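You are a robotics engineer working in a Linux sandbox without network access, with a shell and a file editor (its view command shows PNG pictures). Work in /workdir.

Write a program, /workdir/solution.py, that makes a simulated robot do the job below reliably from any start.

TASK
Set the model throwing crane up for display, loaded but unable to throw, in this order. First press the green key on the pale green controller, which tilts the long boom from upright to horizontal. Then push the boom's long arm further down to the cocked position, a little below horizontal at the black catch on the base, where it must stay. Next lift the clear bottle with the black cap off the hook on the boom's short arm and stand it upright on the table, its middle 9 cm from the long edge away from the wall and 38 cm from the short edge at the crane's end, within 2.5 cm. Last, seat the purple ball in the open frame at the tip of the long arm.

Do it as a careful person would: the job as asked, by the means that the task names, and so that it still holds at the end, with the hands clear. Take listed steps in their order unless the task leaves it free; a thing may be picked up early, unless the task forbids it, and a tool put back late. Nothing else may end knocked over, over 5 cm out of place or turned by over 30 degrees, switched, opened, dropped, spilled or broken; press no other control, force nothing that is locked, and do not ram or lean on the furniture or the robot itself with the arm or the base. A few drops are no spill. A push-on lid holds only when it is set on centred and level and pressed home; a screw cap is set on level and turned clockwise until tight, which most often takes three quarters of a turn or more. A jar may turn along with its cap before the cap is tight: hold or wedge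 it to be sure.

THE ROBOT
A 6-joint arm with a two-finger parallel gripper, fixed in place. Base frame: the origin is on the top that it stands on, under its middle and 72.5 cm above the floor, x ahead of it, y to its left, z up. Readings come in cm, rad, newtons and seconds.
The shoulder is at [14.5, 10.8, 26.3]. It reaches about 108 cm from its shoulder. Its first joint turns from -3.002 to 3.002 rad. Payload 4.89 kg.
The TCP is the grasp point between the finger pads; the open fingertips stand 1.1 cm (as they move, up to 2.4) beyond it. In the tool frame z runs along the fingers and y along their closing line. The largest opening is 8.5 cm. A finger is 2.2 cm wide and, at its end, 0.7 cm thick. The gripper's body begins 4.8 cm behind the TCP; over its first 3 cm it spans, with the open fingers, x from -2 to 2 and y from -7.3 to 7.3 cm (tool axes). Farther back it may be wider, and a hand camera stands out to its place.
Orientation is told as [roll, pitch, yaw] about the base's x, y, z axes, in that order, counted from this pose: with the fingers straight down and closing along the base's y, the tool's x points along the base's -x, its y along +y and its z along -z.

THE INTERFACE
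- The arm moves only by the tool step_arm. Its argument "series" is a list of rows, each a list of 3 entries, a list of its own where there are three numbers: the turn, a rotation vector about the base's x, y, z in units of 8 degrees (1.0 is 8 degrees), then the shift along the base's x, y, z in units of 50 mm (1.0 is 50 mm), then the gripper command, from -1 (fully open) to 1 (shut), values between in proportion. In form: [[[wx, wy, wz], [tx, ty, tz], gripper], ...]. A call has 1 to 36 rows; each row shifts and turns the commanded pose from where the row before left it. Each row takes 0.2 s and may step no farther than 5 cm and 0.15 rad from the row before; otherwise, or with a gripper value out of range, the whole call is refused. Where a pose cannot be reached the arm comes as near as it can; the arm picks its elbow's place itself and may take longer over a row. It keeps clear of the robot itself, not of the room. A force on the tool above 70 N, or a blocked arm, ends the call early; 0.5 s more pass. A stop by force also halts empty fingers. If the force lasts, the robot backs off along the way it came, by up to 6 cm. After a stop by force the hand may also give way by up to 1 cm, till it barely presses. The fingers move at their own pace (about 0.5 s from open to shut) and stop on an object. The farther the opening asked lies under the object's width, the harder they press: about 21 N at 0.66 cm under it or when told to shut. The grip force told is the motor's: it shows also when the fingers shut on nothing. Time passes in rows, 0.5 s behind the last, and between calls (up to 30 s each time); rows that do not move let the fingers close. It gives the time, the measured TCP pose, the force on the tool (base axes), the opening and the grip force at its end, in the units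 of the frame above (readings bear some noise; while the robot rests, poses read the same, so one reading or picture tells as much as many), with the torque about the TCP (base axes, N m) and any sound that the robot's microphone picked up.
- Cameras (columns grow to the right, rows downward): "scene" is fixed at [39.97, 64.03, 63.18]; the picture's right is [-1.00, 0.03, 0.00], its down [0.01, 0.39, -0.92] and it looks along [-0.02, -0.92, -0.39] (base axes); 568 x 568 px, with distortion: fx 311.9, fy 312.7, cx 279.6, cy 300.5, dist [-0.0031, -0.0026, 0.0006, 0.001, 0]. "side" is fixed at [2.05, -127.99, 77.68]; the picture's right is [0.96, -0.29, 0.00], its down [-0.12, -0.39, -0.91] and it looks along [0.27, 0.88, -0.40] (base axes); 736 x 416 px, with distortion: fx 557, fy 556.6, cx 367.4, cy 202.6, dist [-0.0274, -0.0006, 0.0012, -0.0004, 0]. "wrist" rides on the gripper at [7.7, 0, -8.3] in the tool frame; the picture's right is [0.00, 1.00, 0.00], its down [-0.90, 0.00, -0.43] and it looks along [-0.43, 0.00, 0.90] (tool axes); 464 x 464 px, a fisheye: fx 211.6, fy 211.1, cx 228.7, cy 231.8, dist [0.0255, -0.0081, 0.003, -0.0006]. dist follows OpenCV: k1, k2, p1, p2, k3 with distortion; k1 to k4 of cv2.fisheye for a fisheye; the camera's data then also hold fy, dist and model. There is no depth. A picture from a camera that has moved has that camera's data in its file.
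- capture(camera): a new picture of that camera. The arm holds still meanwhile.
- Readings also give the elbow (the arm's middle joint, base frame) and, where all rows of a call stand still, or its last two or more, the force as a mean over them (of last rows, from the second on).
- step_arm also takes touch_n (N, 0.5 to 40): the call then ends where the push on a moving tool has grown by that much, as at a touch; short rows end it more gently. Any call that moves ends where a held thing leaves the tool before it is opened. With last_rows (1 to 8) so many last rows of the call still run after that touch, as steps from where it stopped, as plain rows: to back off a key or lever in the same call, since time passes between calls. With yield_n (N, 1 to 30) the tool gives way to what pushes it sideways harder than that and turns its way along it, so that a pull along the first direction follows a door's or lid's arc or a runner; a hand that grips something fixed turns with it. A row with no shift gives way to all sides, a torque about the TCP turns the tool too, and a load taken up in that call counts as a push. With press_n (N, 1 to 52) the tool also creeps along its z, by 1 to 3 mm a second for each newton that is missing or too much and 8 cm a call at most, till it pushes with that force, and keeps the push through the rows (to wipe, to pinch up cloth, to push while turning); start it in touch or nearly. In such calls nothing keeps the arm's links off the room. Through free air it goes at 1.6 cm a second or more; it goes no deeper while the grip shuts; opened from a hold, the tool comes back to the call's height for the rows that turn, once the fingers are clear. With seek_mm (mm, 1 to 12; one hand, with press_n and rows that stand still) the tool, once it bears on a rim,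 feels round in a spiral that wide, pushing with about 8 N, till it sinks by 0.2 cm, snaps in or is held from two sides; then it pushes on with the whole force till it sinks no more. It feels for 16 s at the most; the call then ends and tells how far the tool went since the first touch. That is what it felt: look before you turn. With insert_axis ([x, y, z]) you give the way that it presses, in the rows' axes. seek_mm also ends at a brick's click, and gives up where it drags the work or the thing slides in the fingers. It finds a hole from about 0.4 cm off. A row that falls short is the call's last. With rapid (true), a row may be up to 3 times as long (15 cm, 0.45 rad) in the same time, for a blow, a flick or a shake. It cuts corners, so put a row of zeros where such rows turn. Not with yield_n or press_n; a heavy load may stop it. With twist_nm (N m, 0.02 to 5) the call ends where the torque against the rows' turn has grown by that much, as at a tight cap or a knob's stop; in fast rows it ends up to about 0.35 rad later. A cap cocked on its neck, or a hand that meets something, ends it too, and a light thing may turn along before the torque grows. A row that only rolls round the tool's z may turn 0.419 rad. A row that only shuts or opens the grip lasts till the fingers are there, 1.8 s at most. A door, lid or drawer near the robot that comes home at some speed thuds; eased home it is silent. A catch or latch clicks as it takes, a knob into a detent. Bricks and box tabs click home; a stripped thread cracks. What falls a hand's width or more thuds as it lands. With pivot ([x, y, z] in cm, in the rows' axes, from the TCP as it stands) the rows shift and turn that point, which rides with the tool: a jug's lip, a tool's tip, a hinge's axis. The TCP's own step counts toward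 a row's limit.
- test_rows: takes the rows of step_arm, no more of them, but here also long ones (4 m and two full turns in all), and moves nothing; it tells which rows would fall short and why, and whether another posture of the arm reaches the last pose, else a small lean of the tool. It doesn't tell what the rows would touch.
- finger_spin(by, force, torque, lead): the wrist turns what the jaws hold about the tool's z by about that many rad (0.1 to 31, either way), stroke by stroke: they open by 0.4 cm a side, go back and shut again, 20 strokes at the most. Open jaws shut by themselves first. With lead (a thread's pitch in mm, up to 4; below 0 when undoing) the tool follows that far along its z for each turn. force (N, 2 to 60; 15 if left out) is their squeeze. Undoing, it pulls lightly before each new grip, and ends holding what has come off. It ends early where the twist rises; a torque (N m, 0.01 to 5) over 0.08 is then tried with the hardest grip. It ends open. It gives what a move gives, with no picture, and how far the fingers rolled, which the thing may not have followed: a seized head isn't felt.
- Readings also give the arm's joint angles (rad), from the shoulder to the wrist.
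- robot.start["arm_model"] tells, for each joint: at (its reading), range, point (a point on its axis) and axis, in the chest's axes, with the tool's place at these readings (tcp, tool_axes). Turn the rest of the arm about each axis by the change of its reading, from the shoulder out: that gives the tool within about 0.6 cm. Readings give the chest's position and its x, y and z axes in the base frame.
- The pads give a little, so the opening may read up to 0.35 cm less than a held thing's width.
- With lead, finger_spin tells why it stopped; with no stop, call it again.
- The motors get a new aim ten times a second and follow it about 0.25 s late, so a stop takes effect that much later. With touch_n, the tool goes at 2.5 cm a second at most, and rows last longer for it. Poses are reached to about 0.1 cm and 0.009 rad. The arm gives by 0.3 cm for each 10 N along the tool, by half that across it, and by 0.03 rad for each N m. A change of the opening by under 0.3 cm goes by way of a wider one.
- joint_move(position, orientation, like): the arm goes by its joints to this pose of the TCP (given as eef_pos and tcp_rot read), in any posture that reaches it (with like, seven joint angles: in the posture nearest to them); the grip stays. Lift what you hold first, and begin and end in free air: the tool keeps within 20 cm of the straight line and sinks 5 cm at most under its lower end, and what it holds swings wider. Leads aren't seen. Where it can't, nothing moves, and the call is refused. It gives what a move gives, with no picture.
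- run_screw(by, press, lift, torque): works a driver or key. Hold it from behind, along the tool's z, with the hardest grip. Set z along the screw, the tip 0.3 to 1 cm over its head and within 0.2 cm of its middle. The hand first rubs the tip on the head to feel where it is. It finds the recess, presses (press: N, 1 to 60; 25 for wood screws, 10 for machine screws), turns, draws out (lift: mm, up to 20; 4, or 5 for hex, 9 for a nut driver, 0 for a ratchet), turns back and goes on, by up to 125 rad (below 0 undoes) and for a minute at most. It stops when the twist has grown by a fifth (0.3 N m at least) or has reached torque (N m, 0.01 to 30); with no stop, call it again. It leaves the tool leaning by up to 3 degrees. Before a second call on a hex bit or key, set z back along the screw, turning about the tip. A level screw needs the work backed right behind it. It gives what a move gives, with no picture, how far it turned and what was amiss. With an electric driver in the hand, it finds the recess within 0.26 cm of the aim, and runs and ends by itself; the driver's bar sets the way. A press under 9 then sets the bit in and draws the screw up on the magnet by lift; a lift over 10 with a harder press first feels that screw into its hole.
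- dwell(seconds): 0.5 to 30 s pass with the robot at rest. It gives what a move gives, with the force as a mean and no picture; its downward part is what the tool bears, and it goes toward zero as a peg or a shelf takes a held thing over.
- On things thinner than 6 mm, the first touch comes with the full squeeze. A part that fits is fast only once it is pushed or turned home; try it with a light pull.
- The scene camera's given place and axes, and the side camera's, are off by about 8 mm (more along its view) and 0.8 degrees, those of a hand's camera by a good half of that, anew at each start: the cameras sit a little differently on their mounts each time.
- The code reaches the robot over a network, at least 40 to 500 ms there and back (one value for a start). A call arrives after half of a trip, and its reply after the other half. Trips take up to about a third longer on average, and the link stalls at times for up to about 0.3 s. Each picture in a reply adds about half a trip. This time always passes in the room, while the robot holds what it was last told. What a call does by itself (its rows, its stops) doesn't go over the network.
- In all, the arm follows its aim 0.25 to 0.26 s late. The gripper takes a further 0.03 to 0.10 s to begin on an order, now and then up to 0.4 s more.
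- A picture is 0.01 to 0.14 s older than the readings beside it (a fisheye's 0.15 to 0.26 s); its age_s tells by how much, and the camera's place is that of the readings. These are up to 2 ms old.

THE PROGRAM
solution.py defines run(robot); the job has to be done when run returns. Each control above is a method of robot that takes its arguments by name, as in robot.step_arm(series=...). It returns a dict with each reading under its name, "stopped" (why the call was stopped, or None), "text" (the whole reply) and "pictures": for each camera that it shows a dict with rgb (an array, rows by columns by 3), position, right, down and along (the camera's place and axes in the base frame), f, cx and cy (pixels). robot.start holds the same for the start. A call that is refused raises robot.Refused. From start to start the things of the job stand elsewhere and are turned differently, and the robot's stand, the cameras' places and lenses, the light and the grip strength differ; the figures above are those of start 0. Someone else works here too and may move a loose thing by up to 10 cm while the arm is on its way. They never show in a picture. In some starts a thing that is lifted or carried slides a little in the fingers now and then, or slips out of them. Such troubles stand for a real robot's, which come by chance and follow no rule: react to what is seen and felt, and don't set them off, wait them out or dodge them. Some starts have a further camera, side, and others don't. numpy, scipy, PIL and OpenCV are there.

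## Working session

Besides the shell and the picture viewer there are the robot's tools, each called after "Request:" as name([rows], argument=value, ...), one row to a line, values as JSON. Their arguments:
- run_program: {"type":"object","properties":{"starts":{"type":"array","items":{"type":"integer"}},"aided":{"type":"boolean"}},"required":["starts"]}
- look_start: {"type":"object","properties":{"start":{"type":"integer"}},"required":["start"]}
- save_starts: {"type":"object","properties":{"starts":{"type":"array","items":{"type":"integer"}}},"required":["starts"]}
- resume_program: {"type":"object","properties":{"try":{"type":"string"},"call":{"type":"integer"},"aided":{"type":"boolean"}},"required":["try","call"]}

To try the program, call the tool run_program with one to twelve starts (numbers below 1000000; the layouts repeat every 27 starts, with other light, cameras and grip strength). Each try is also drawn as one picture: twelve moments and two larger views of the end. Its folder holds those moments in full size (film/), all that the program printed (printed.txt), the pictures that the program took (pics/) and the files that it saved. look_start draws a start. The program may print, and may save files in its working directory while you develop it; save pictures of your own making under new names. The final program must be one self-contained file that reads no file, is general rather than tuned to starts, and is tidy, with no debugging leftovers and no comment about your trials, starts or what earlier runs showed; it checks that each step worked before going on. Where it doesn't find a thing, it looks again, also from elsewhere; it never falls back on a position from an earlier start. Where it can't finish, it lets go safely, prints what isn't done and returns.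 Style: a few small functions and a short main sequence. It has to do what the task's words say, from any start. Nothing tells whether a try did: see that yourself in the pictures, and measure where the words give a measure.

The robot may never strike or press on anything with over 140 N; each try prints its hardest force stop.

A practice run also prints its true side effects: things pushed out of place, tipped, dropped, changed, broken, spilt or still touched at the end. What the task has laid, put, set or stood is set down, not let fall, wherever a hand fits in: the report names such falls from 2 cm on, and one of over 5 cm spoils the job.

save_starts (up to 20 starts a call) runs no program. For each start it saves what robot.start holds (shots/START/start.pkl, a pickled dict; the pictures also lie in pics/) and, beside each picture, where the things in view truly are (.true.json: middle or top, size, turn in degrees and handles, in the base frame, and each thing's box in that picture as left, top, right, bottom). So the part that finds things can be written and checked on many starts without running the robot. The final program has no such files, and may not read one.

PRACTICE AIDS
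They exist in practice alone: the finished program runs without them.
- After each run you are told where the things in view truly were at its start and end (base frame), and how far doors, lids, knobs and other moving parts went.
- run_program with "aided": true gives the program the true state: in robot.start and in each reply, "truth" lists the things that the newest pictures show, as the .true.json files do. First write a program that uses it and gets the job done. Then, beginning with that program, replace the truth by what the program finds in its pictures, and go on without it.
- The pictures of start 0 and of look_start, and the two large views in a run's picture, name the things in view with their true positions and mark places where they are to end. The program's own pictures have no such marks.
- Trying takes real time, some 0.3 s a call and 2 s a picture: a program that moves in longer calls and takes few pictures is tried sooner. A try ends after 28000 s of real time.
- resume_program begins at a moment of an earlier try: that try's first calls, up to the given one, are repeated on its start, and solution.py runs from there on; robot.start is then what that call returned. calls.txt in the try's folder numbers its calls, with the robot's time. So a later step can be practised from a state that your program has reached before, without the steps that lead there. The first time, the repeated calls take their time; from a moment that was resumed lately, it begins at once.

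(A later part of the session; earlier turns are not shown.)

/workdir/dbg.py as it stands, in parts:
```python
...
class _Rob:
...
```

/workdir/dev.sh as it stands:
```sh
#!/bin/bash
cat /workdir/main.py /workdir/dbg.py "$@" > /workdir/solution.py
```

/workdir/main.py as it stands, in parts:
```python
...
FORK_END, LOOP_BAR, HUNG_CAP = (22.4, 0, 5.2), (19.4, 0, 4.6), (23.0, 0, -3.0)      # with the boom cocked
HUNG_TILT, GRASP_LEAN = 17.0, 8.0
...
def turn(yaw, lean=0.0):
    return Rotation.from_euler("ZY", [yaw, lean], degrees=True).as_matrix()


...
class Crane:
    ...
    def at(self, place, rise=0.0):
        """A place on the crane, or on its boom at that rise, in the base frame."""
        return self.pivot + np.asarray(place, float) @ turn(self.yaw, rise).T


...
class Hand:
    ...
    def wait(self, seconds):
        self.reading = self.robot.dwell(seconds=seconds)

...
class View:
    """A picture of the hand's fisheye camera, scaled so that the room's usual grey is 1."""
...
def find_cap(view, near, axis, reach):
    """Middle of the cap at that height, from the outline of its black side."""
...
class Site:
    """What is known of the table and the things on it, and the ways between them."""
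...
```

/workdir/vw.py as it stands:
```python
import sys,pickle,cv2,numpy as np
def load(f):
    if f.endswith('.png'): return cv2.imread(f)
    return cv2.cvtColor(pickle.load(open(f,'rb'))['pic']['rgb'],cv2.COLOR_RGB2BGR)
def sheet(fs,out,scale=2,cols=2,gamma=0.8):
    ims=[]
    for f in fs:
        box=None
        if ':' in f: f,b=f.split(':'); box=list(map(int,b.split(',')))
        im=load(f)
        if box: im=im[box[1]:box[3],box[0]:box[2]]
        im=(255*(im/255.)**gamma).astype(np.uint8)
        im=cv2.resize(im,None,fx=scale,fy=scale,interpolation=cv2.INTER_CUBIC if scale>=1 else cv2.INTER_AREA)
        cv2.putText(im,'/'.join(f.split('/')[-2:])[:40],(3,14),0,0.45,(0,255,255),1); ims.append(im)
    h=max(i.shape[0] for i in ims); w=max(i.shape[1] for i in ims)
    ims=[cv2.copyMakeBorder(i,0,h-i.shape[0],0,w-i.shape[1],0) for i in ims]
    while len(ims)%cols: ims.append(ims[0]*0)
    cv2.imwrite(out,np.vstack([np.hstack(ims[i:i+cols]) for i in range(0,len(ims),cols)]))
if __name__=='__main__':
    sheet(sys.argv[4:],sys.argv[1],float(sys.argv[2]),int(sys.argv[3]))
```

```bash
cd /workdir; sed -n '/find_goal/,$p' runs/015_start7/log.txt | cut -c1-190 | grep -v capture; cat > st.py <<'E'
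# compact statistics of runs
import sys,glob,re,ast
for r in sorted(sum((glob.glob(a) for a in sys.argv[1:]),[])):
    L=open(r+'/log.txt').read().split('\n'); z=None; outs=[]; notes=[]; picked=False; mis=[]; con=[]
    for l in L:
        m=re.match(r'(\d+) step_arm \d+ \S* t \S+ (\[.*?\])',l)
        if m: z=ast.literal_eval(m.group(2))
        if 'pick_ball' in l: picked=True
        if 'find_ball' in l and picked:
            b=ast.literal_eval(l.split('-> ')[1]); picked=False
            outs.append(None if b is None else (round(z[2]-b[2],2),round(b[0]-z[0],2)))
        if '-> None' in l and 'find_' in l: notes.append(l.split()[0])
        if 'STOP' in l and 'touch' not in l.split('STOP')[1]: notes.append(l.split()[0]+':'+l.split('STOP')[1][:90])
        if 'out of reach' in l: notes.append(l.split()[0]+':reach')
        if 'thud' in l: notes.append(l.split()[0]+':thud')
        if 'fit_mount' in l: mis.append(l.split()[-1][:-1])
        if 'best_shift' in l: con.append(l.split()[-1][:-1])
    print(r[5:],'mis',*mis,'con',*con,'ball',*outs,'|',*notes,open(r+'/printed.txt').read().strip()[:200])
E
python3 st.py 'runs/015*'
```

```text
  find_goal -> [47.35, 0.7, 19.55]
39 step_arm 15  t 87.2 [53.66, -9.13, 38.13] [0, 0, 0] F [-0.4, 0.3, 0.3] w 8.52  
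  find_ball -> [46.69, -10.75, 2.6]
41 step_arm 17  t 91.6 [83.68, -19.02, 29.11] [0, 0, -90] F [0.8, -0.9, 1.6] w 8.52  
  best_shift -> ([-0.14, 0.14, 0.0], 0.51)
  find_cap -> [82.46, -28.84, 15.1]
43 step_arm 18  t 96.1 [84.31, -28.94, 29.4] [0, -4, 0] F [0.3, -0.3, -0.6] w 8.52  
44 step_arm 2  t 97.1 [84.32, -28.96, 27.41] [0, -4, 0] F [-0.2, 0.2, -1.0] w 8.52  
45 step_arm 31 4 t 103.9 [83.63, -28.67, 15.93] [0, 8, 0] F [-1.0, -0.2, 1.0] w 8.52  
46 step_arm 3  t 105.4 [83.64, -28.64, 15.95] [0, 8, 0] F [-0.2, -0.8, 0.3] w 7.27  
47 step_arm 33 9 t 109.3 [84.14, -28.59, 20.6] [0, -1, 0] F [0.2, 0.0, 0.3] w 0.0 STOP row 16: the held thing left the tool 
48 step_arm 3  t 111.2 [84.14, -28.58, 20.6] [0, -1, 0] F [0.0, -0.1, 0.2] w 8.54  
49 step_arm 11  t 114.0 [84.32, -28.79, 27.31] [0, -4, 0] F [0.1, 0.5, 0.0] w 8.54  
50 step_arm 18  t 118.3 [83.58, -18.94, 29.18] [0, 0, -90] F [0.2, -0.3, -0.4] w 8.54  
  best_shift -> ([0.74, 0.18, 0.0], 0.44)
  find_cap -> [83.34, -28.8, 15.1]
52 step_arm 18  t 122.8 [84.27, -28.8, 29.43] [0, -4, 0] F [0.2, 0.3, 0.3] w 8.54  
53 step_arm 2  t 123.8 [84.45, -28.79, 27.29] [0, -4, 0] F [0.4, 0.0, 0.6] w 8.54  
54 step_arm 30 4 t 130.5 [83.72, -28.76, 15.8] [0, 8, 0] F [0.3, -0.4, 0.6] w 8.54  
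55 step_arm 3  t 131.9 [83.71, -28.76, 15.82] [0, 8, 0] F [0.2, -0.3, -0.3] w 7.28  
56 step_arm 35 9 t 139.6 [89.48, -28.76, 22.21] [0, -9, 0] F [-0.2, 0.7, -2.8] w 7.28  
  unhook_bottle -> [-0.14, -0.04, -0.8]
57 step_arm 25  t 145.2 [46.32, 0.69, 28.38] [0, -9, 0] F [0.4, -0.3, -1.9] w 7.28  
58 step_arm 5  t 146.9 [46.86, 0.67, 24.33] [0, -9, 0] F [-0.1, 0.0, -3.0] w 7.28  
59 step_arm 36 3 t 152.7 [47.55, 0.67, 20.28] [0, -9, 0] F [-1.1, -0.6, -2.3] w 7.28 STOP row 25: touch 
60 step_arm 3  t 154.1 [47.56, 0.67, 20.28] [0, -9, 0] F [-0.3, 0.7, -0.6] w 8.52  
61 step_arm 8  t 156.4 [46.08, 0.68, 29.16] [0, -9, 0] F [0.6, 0.1, -1.3] w 8.52  
  set_down -> None
62 step_arm 18  t 160.6 [47.43, 10.67, 33.4] [0, 0, -90] F [-0.3, -0.2, -0.1] w 8.52  
  best_shift -> ([1.9, 0.18, 0.0], 0.58)
  find_cap -> [49.25, 0.88, 19.55]
64 step_arm 18  t 165.2 [47.78, 0.95, 29.36] [0, -9, 0] F [0.4, 0.2, 0.5] w 8.52  
65 step_arm 20 4 t 169.9 [49.49, 0.94, 20.38] [0, -9, 0] F [-0.8, -0.7, 0.5] w 8.52  
66 step_arm 3  t 171.3 [49.48, 0.97, 20.46] [0, -9, 0] F [-0.8, -0.4, 0.8] w 7.27  
67 step_arm 5  t 173.0 [48.82, 0.97, 24.34] [0, -9, 0] F [0.2, 0.1, -2.3] w 7.27  
68 step_arm 5  t 174.6 [46.99, 0.69, 24.32] [0, -9, 0] F [-0.1, 0.0, -3.6] w 7.27  
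69 step_arm 36 3 t 180.2 [47.56, 0.72, 20.49] [0, -9, 0] F [0.1, -0.9, -3.8] w 7.27 STOP row 24: touch 
70 step_arm 3  t 181.6 [47.56, 0.72, 20.49] [0, -9, 0] F [-0.2, 0.0, -0.5] w 8.53  
71 step_arm 8  t 183.9 [46.04, 0.73, 29.26] [0, -9, 0] F [-0.1, 0.8, -0.4] w 8.53  
  set_down -> None
72 step_arm 18  t 188.1 [47.38, 10.65, 33.7] [0, 0, -90] F [-0.1, -0.4, 0.7] w 8.53  
  best_shift -> ([-0.14, -0.02, 0.0], 0.46)
  find_cap -> [47.21, 0.68, 19.55]
74 step_arm 11  t 191.3 [49.67, -14.19, 35.12] [0, -15, -90] F [-0.1, -0.1, -0.6] w 8.53  
  find_rise -> -18.00
76 step_arm 17  t 195.7 [11.94, -28.86, 15.35] [0, 0, -180] F [-0.7, -0.1, 0.0] w 8.53  
  best_shift -> ([-0.1, 0.1, -0.03], 0.75)
  find_frame -> [12.88, -29.05, 3.34]
78 step_arm 27  t 201.9 [53.46, -9.02, 38.19] [0, 0, 0] F [-0.5, 0.6, 0.2] w 8.53  
  find_ball -> [46.69, -10.77, 2.6]
80 step_arm 11  t 205.2 [45.2, -12.34, 15.11] [0, -10, 45] F [-0.4, 0.8, 0.4] w 8.53  
  find_ball -> [46.67, -10.71, 2.6]
82 step_arm 3  t 206.7 [45.83, -11.54, 9.39] [0, -10, 45] F [-1.0, 0.0, -0.1] w 8.53  
83 step_arm 14 5 t 210.1 [46.62, -10.74, 3.48] [0, -10, 45] F [-0.5, 0.7, -0.2] w 8.53  
84 step_arm 3  t 211.6 [46.61, -10.74, 3.45] [0, -10, 45] F [0.3, 0.2, -1.1] w 5.15  
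85 step_arm 9  t 214.1 [45.11, -12.24, 15.14] [0, -10, 45] F [0.4, 0.4, 0.0] w 5.15  
  pick_ball -> None
86 step_arm 36  t 222.0 [12.06, -28.95, 14.19] [0, 0, -180] F [0.0, -0.1, 0.0] w 5.15  
87 step_arm 4  t 223.4 [12.19, -28.91, 9.13] [0, 0, -180] F [-0.6, 0.2, 0.1] w 5.15  
  find_ball -> [12.05, -28.94, 8.49]
89 step_arm 7 3 t 225.7 [12.19, -29.03, 6.51] [0, 0, -180] F [-0.3, -0.1, -0.3] w 5.15  
90 step_arm 14 2.5 t 228.2 [12.2, -29.06, 5.88] [0, 0, -180] F [0.7, 0.4, 0.7] w 5.15 STOP row 9: touch 
  find_ball -> [12.06, -29.14, 5.21]
  lower_ball -> True
92 step_arm 3  t 229.9 [12.2, -29.06, 5.88] [0, 0, -180] F [-0.8, 0.3, 0.2] w 8.48  
93 step_arm 8  t 232.2 [12.13, -29.03, 14.88] [0, 0, -180] F [0.0, -0.3, 1.1] w 8.48  
  find_ball -> [12.03, -29.07, 5.18]
95 step_arm 5  t 234.1 [12.03, -29.07, 26.79] [0, 0, -180] F [0.1, 1.1, 0.4] w 8.48  
015_start10 mis 0.11 con 0.54 0.39 0.76 ball (0.96, -0.12) | 
015_start4 mis 0.12 con 0.43 0.36 0.63 ball (0.49, 0.04) | 
015_start5 mis 0.17 con 0.38 0.32 0.67 ball (0.75, -0.13) | 
015_start7 mis 0.13 con 0.51 0.44 0.58 0.46 0.75 ball (0.64, -0.14) | 47: row 16: the held thing left the tool  
015_start8 mis 0.14 con 0.47 0.38 0.75 ball (0.71, -0.02) | 
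015_start9 mis 0.14 con 0.43 0.38 0.73 ball (0.91, -0.07) | 
```

```bash
cd /workdir && python3 vw.py v/a.png 1.6 2 runs/015_start7/v042.pkl runs/015_start7/v051.pkl runs/015_start7/v063.pkl runs/015_start7/v073.pkl; sed -n '45,52p' runs/015_start7/calls.txt | cut -c1-300; ls runs/015_start7/pics | head -60 | tr '\n' ' '
```

```text
45 103.9 s step_arm
46 105.4 s step_arm
47 109.3 s step_arm
48 111.2 s step_arm
49 114.0 s step_arm
50 118.3 s step_arm
51 118.4 s capture
52 122.8 s step_arm
000_scene.json 000_scene.png 000_side.json 000_side.png 000_wrist.json 000_wrist.png 003_wrist.json 003_wrist.png 006_wrist.json 006_wrist.png 009_wrist.json 009_wrist.png 011_wrist.json 011_wrist.png 014_wrist.json 014_wrist.png 016_wrist.json 016_wrist.png 020_wrist.json 020_wrist.png 024_wrist.json 024_wrist.png 032_wrist.json 032_wrist.png 035_wrist.json 035_wrist.png 044_wrist.json 044_wrist.png 046_wrist.json 046_wrist.png 049_wrist.json 049_wrist.png 051_wrist.json 051_wrist.png 054_wrist.json 054_wrist.png 067_wrist.json 067_wrist.png 082_wrist.json 082_wrist.png 095_wrist.json 095_wrist.png 098_wrist.json 098_wrist.png 100_wrist.json 100_wrist.png 103_wrist.json 103_wrist.png 105_wrist.json 105_wrist.png 113_wrist.json 113_wrist.png 117_wrist.json 117_wrist.png 120_wrist.json 120_wrist.png 
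```

View /workdir/v/a.png

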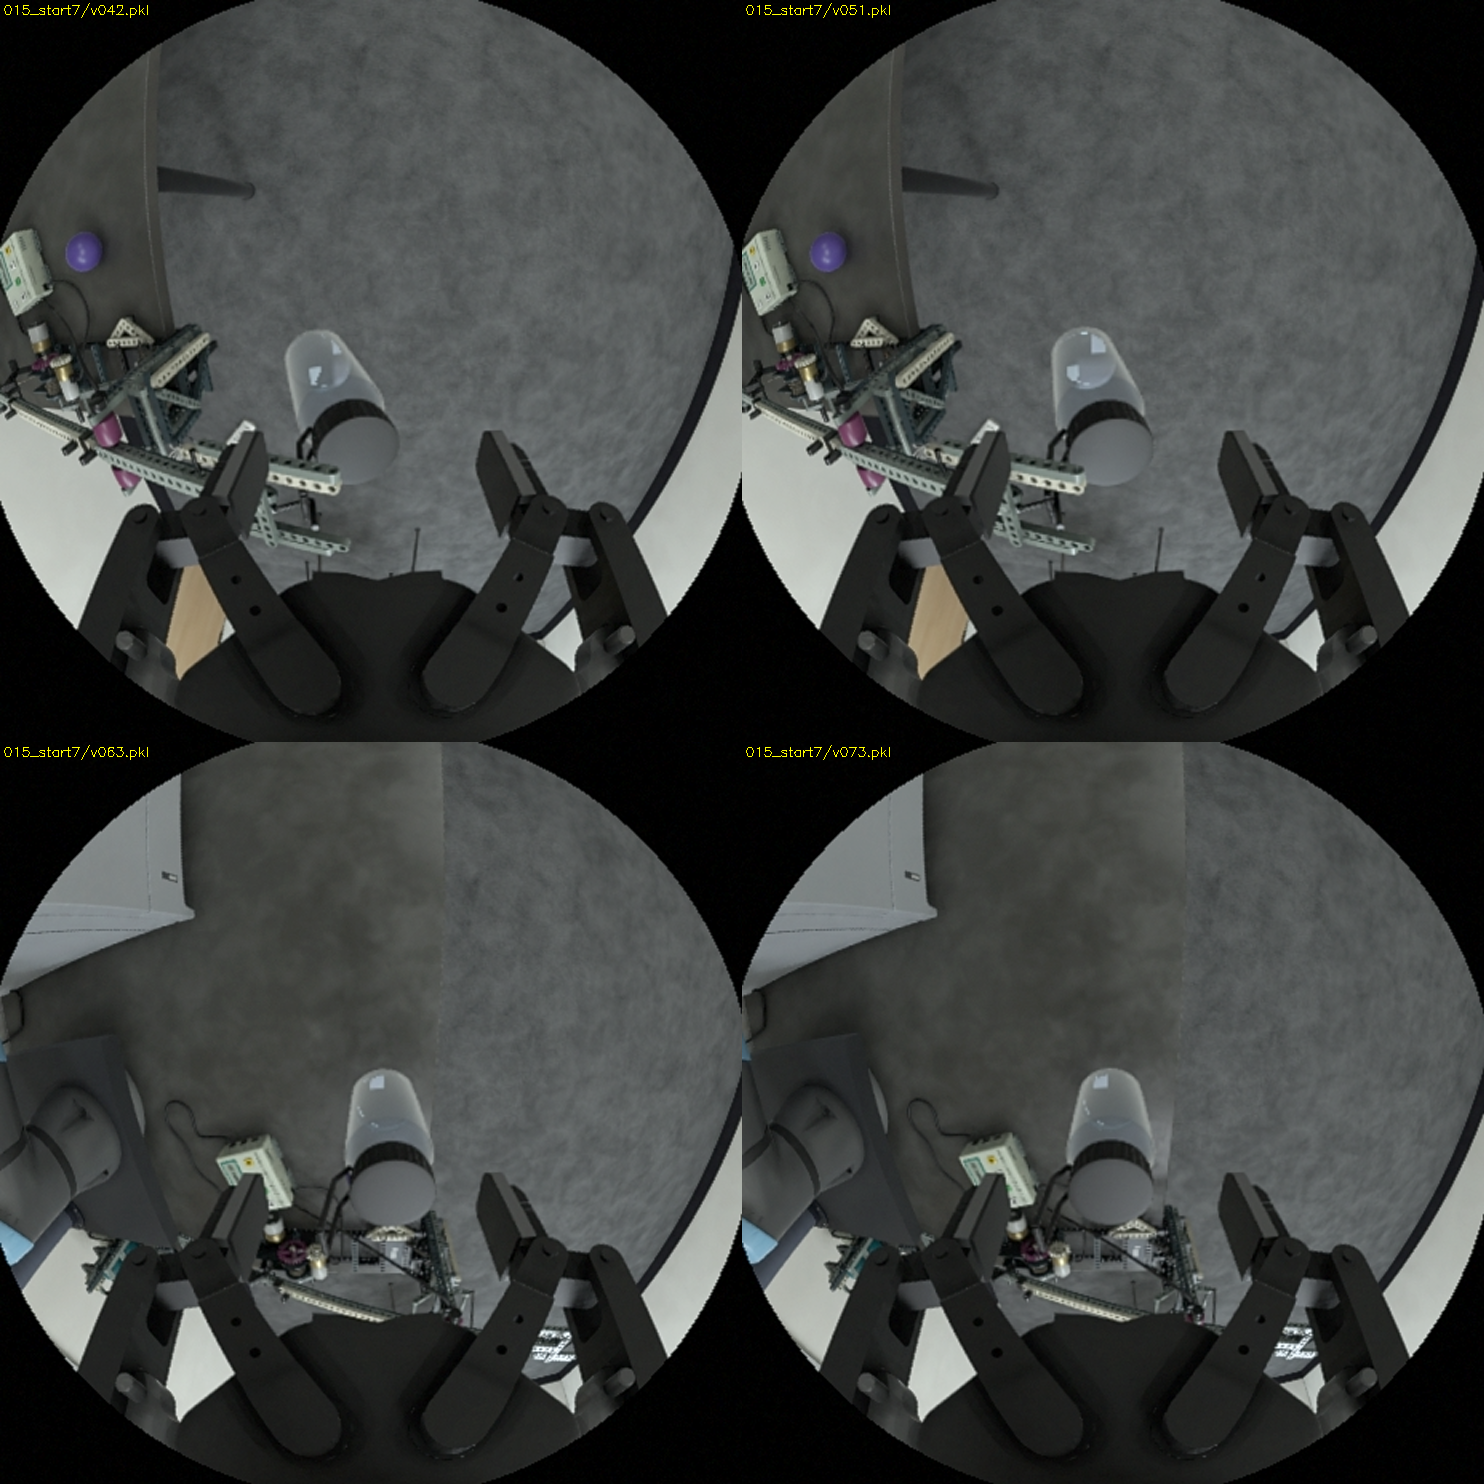

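```bash
cd /workdir && cat > x1.py <<'E'

def run(robot):
    robot=_Rob(robot); site=Site(robot.start) if 'arm_model' in robot.start else None
    hand=Hand(robot,site)
    hand.mount=np.array(MOUNT)
    crane=Crane(np.array(PIV),0.0)
    hung, axis = crane.at(HUNG_CAP), turn(crane.yaw, HUNG_TILT)[:, 2]
    for w in [0,0,0,0.5,0,0,0,5,0,0,0,10,0,0,0,20,0,0,0]:
        if w: hand.wait(w)
        r=robot.capture(camera='wrist'); v=View(r['pictures']['wrist'],hand.mount)
        print(r.get('time'),w,np.round(find_cap(v,hung,axis,2),2),[(t['centre'],t.get('tilt')) for t in r['truth'] if t['name']=='drinking bottle'])
E
grep -E "fit_mount|find_crane" runs/015_start7/log.txt; M=$(grep fit_mount runs/015_start7/log.txt | sed 's/.*(\(\[.*\]\).*/\1/'); P=$(grep find_crane runs/015_start7/log.txt | tail -1 | sed 's/.*(\[ *\(.*\)\].*/\1/' | tr -s ' ' | sed 's/ $//; s/ /,/g'); echo "MOUNT=$M; PIV=[$P]" > x0.py; cat x0.py; ./dev.sh x0.py x1.py
```

```text
  find_crane -> Crane([ 59.62 -28.28  18.1 ], 0.45)
  fit_mount -> ([-0.26, -0.29, -1.16, 0.45, 0.01, 0.08], 0.13)
  find_crane -> Crane([ 59.6  -29.04  18.1 ], 0.13)
MOUNT=[-0.26, -0.29, -1.16, 0.45, 0.01, 0.08]; PIV=[59.6,-29.04,18.1]
```

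Request:
resume_program(try="015_start7", call=50, aided=true)

```text
start 7: the program ran to its end; ended at 161 s after 23 calls; force stops 0; side effects: none; picture: runs/016_start7/film.png
truly, at the start (base frame, cm): level key middle [31.9, -12.3, 4.5], slid to -0.0 (shut 0.0, open 0.2); long boom middle [51.5, -28.9, 25.2], turned to -0.0 degrees (shut 0.0, open 54.0); drinking bottle middle [75.3, -29.0, -8.6], turned 90.0 degrees; grey table middle [16.4, 53.8, -36.2], turned 90.0 degrees; plastic ball middle [46.7, -10.7, 2.6], turned -156.0 degrees; boom ball frame top [22.9, -29.0, 50.4], turned -180.0 degrees; winch string middle [32.6, -29.0, 22.1]; angle sensor cable middle [46.5, -19.3, 8.6]; winch motor pinion middle [38.7, -25.1, 5.0], turned to 0.0 degrees (shut 0.0, open 360.0); winch crank middle [34.9, -29.1, 4.8], turned to 0.0 degrees (shut 0.0, open 360.0)
truly, at the end (base frame, cm): level key middle [31.9, -12.3, 4.5], slid to -0.0 (shut 0.0, open 0.2); long boom middle [49.0, -28.9, 15.7], turned to 53.9 degrees (shut 0.0, open 54.0); drinking bottle middle [81.4, -28.8, 9.2], turned 95.0 degrees; grey table middle [16.4, 53.8, -36.2], turned 90.0 degrees; plastic ball middle [46.7, -10.7, 2.6], turned -156.0 degrees; boom ball frame top [11.8, -29.0, 7.6], turned -180.0 degrees; bottle cap middle [83.4, -28.8, 15.5], turned 95.0 degrees; angle sensor cable middle [46.5, -19.3, 8.5]; model crane middle [44.8, -26.7, 5.4], turned 90.0 degrees
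truly, parts that move: level key slides from 0 (shut) to 2 (open) mm: -0 at the start, -0 to 1.7 on the way, -0 at the end; long boom turns from 0 (shut) to 54 (open) degrees: -0 at the start, -0 to 57.4 on the way, 53.9 at the end; winch motor pinion turns from 0 (shut) to 360 (open) degrees: 0 at the start, 0 to 1059.5 on the way, 1059.5 at the end; winch crank turns from 0 (shut) to 360 (open) degrees: 0 at the start, 0 to 706.3 on the way, 706.3 at the end; throw key slides from 0 (shut) to 2 (open) mm: -0 at the start, -0 to -0 on the way, -0 at the end; arm key slides from 0 (shut) to 2 (open) mm: -0 at the start, -0 to -0 on the way, -0 at the end; up key slides from 0 (shut) to 2 (open) mm: -0 at the start, -0 to -0 on the way, -0 at the end; controller power key slides from 0 (shut) to 2 (open) mm: -0 at the start, -0 to -0 on the way, -0 at the end
None 0 [ 83.34 -28.78  15.1 ] [([81.4, -28.8, 9.2], 11)]
None 0 [ 83.26 -28.82  15.1 ] [([81.4, -28.8, 9.2], 11)]
None 0 [ 83.26 -28.82  15.1 ] [([81.4, -28.8, 9.2], 11)]
None 0.5 [ 83.26 -28.82  15.1 ] [([81.4, -28.8, 9.2], 11)]
None 0 [ 83.26 -28.82  15.1 ] [([81.4, -28.8, 9.2], 11)]
None 0 [ 83.26 -28.82  15.1 ] [([81.4, -28.8, 9.2], 11)]
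None 0 [ 83.26 -28.82  15.1 ] [([81.4, -28.8, 9.2], 11)]
None 5 [ 83.26 -28.82  15.1 ] [([81.4, -28.8, 9.2], 11)]
None 0 [ 83.26 -28.82  15.1 ] [([81.4, -28.8, 9.2], 11)]
None 0 [ 83.26 -28.82  15.1 ] [([81.4, -28.8, 9.2], 11)]
None 0 [ 83.26 -28.82  15.1 ] [([81.4, -28.8, 9.2], 11)]
None 10 [ 83.26 -28.82  15.1 ] [([81.4, -28.8, 9.2], 11)]
None 0 [ 83.26 -28.82  15.1 ] [([81.4, -28.8, 9.2], 11)]
None 0 [ 83.26 -28.82  15.1 ] [([81.4, -28.8, 9.2], 11)]
None 0 [ 83.26 -28.82  15.1 ] [([81.4, -28.8, 9.2], 11)]
None 20 [ 83.26 -28.82  15.1 ] [([81.4, -28.8, 9.2], 11)]
None 0 [ 83.26 -28.82  15.1 ] [([81.4, -28.8, 9.2], 11)]
None 0 [ 83.26 -28.82  15.1 ] [([81.4, -28.8, 9.2], 11)]
None 0 [ 83.26 -28.82  15.1 ] [([81.4, -28.8, 9.2], 11)]
```

```bash
cd /workdir && ./dev.sh
```

```text
(no output)
```

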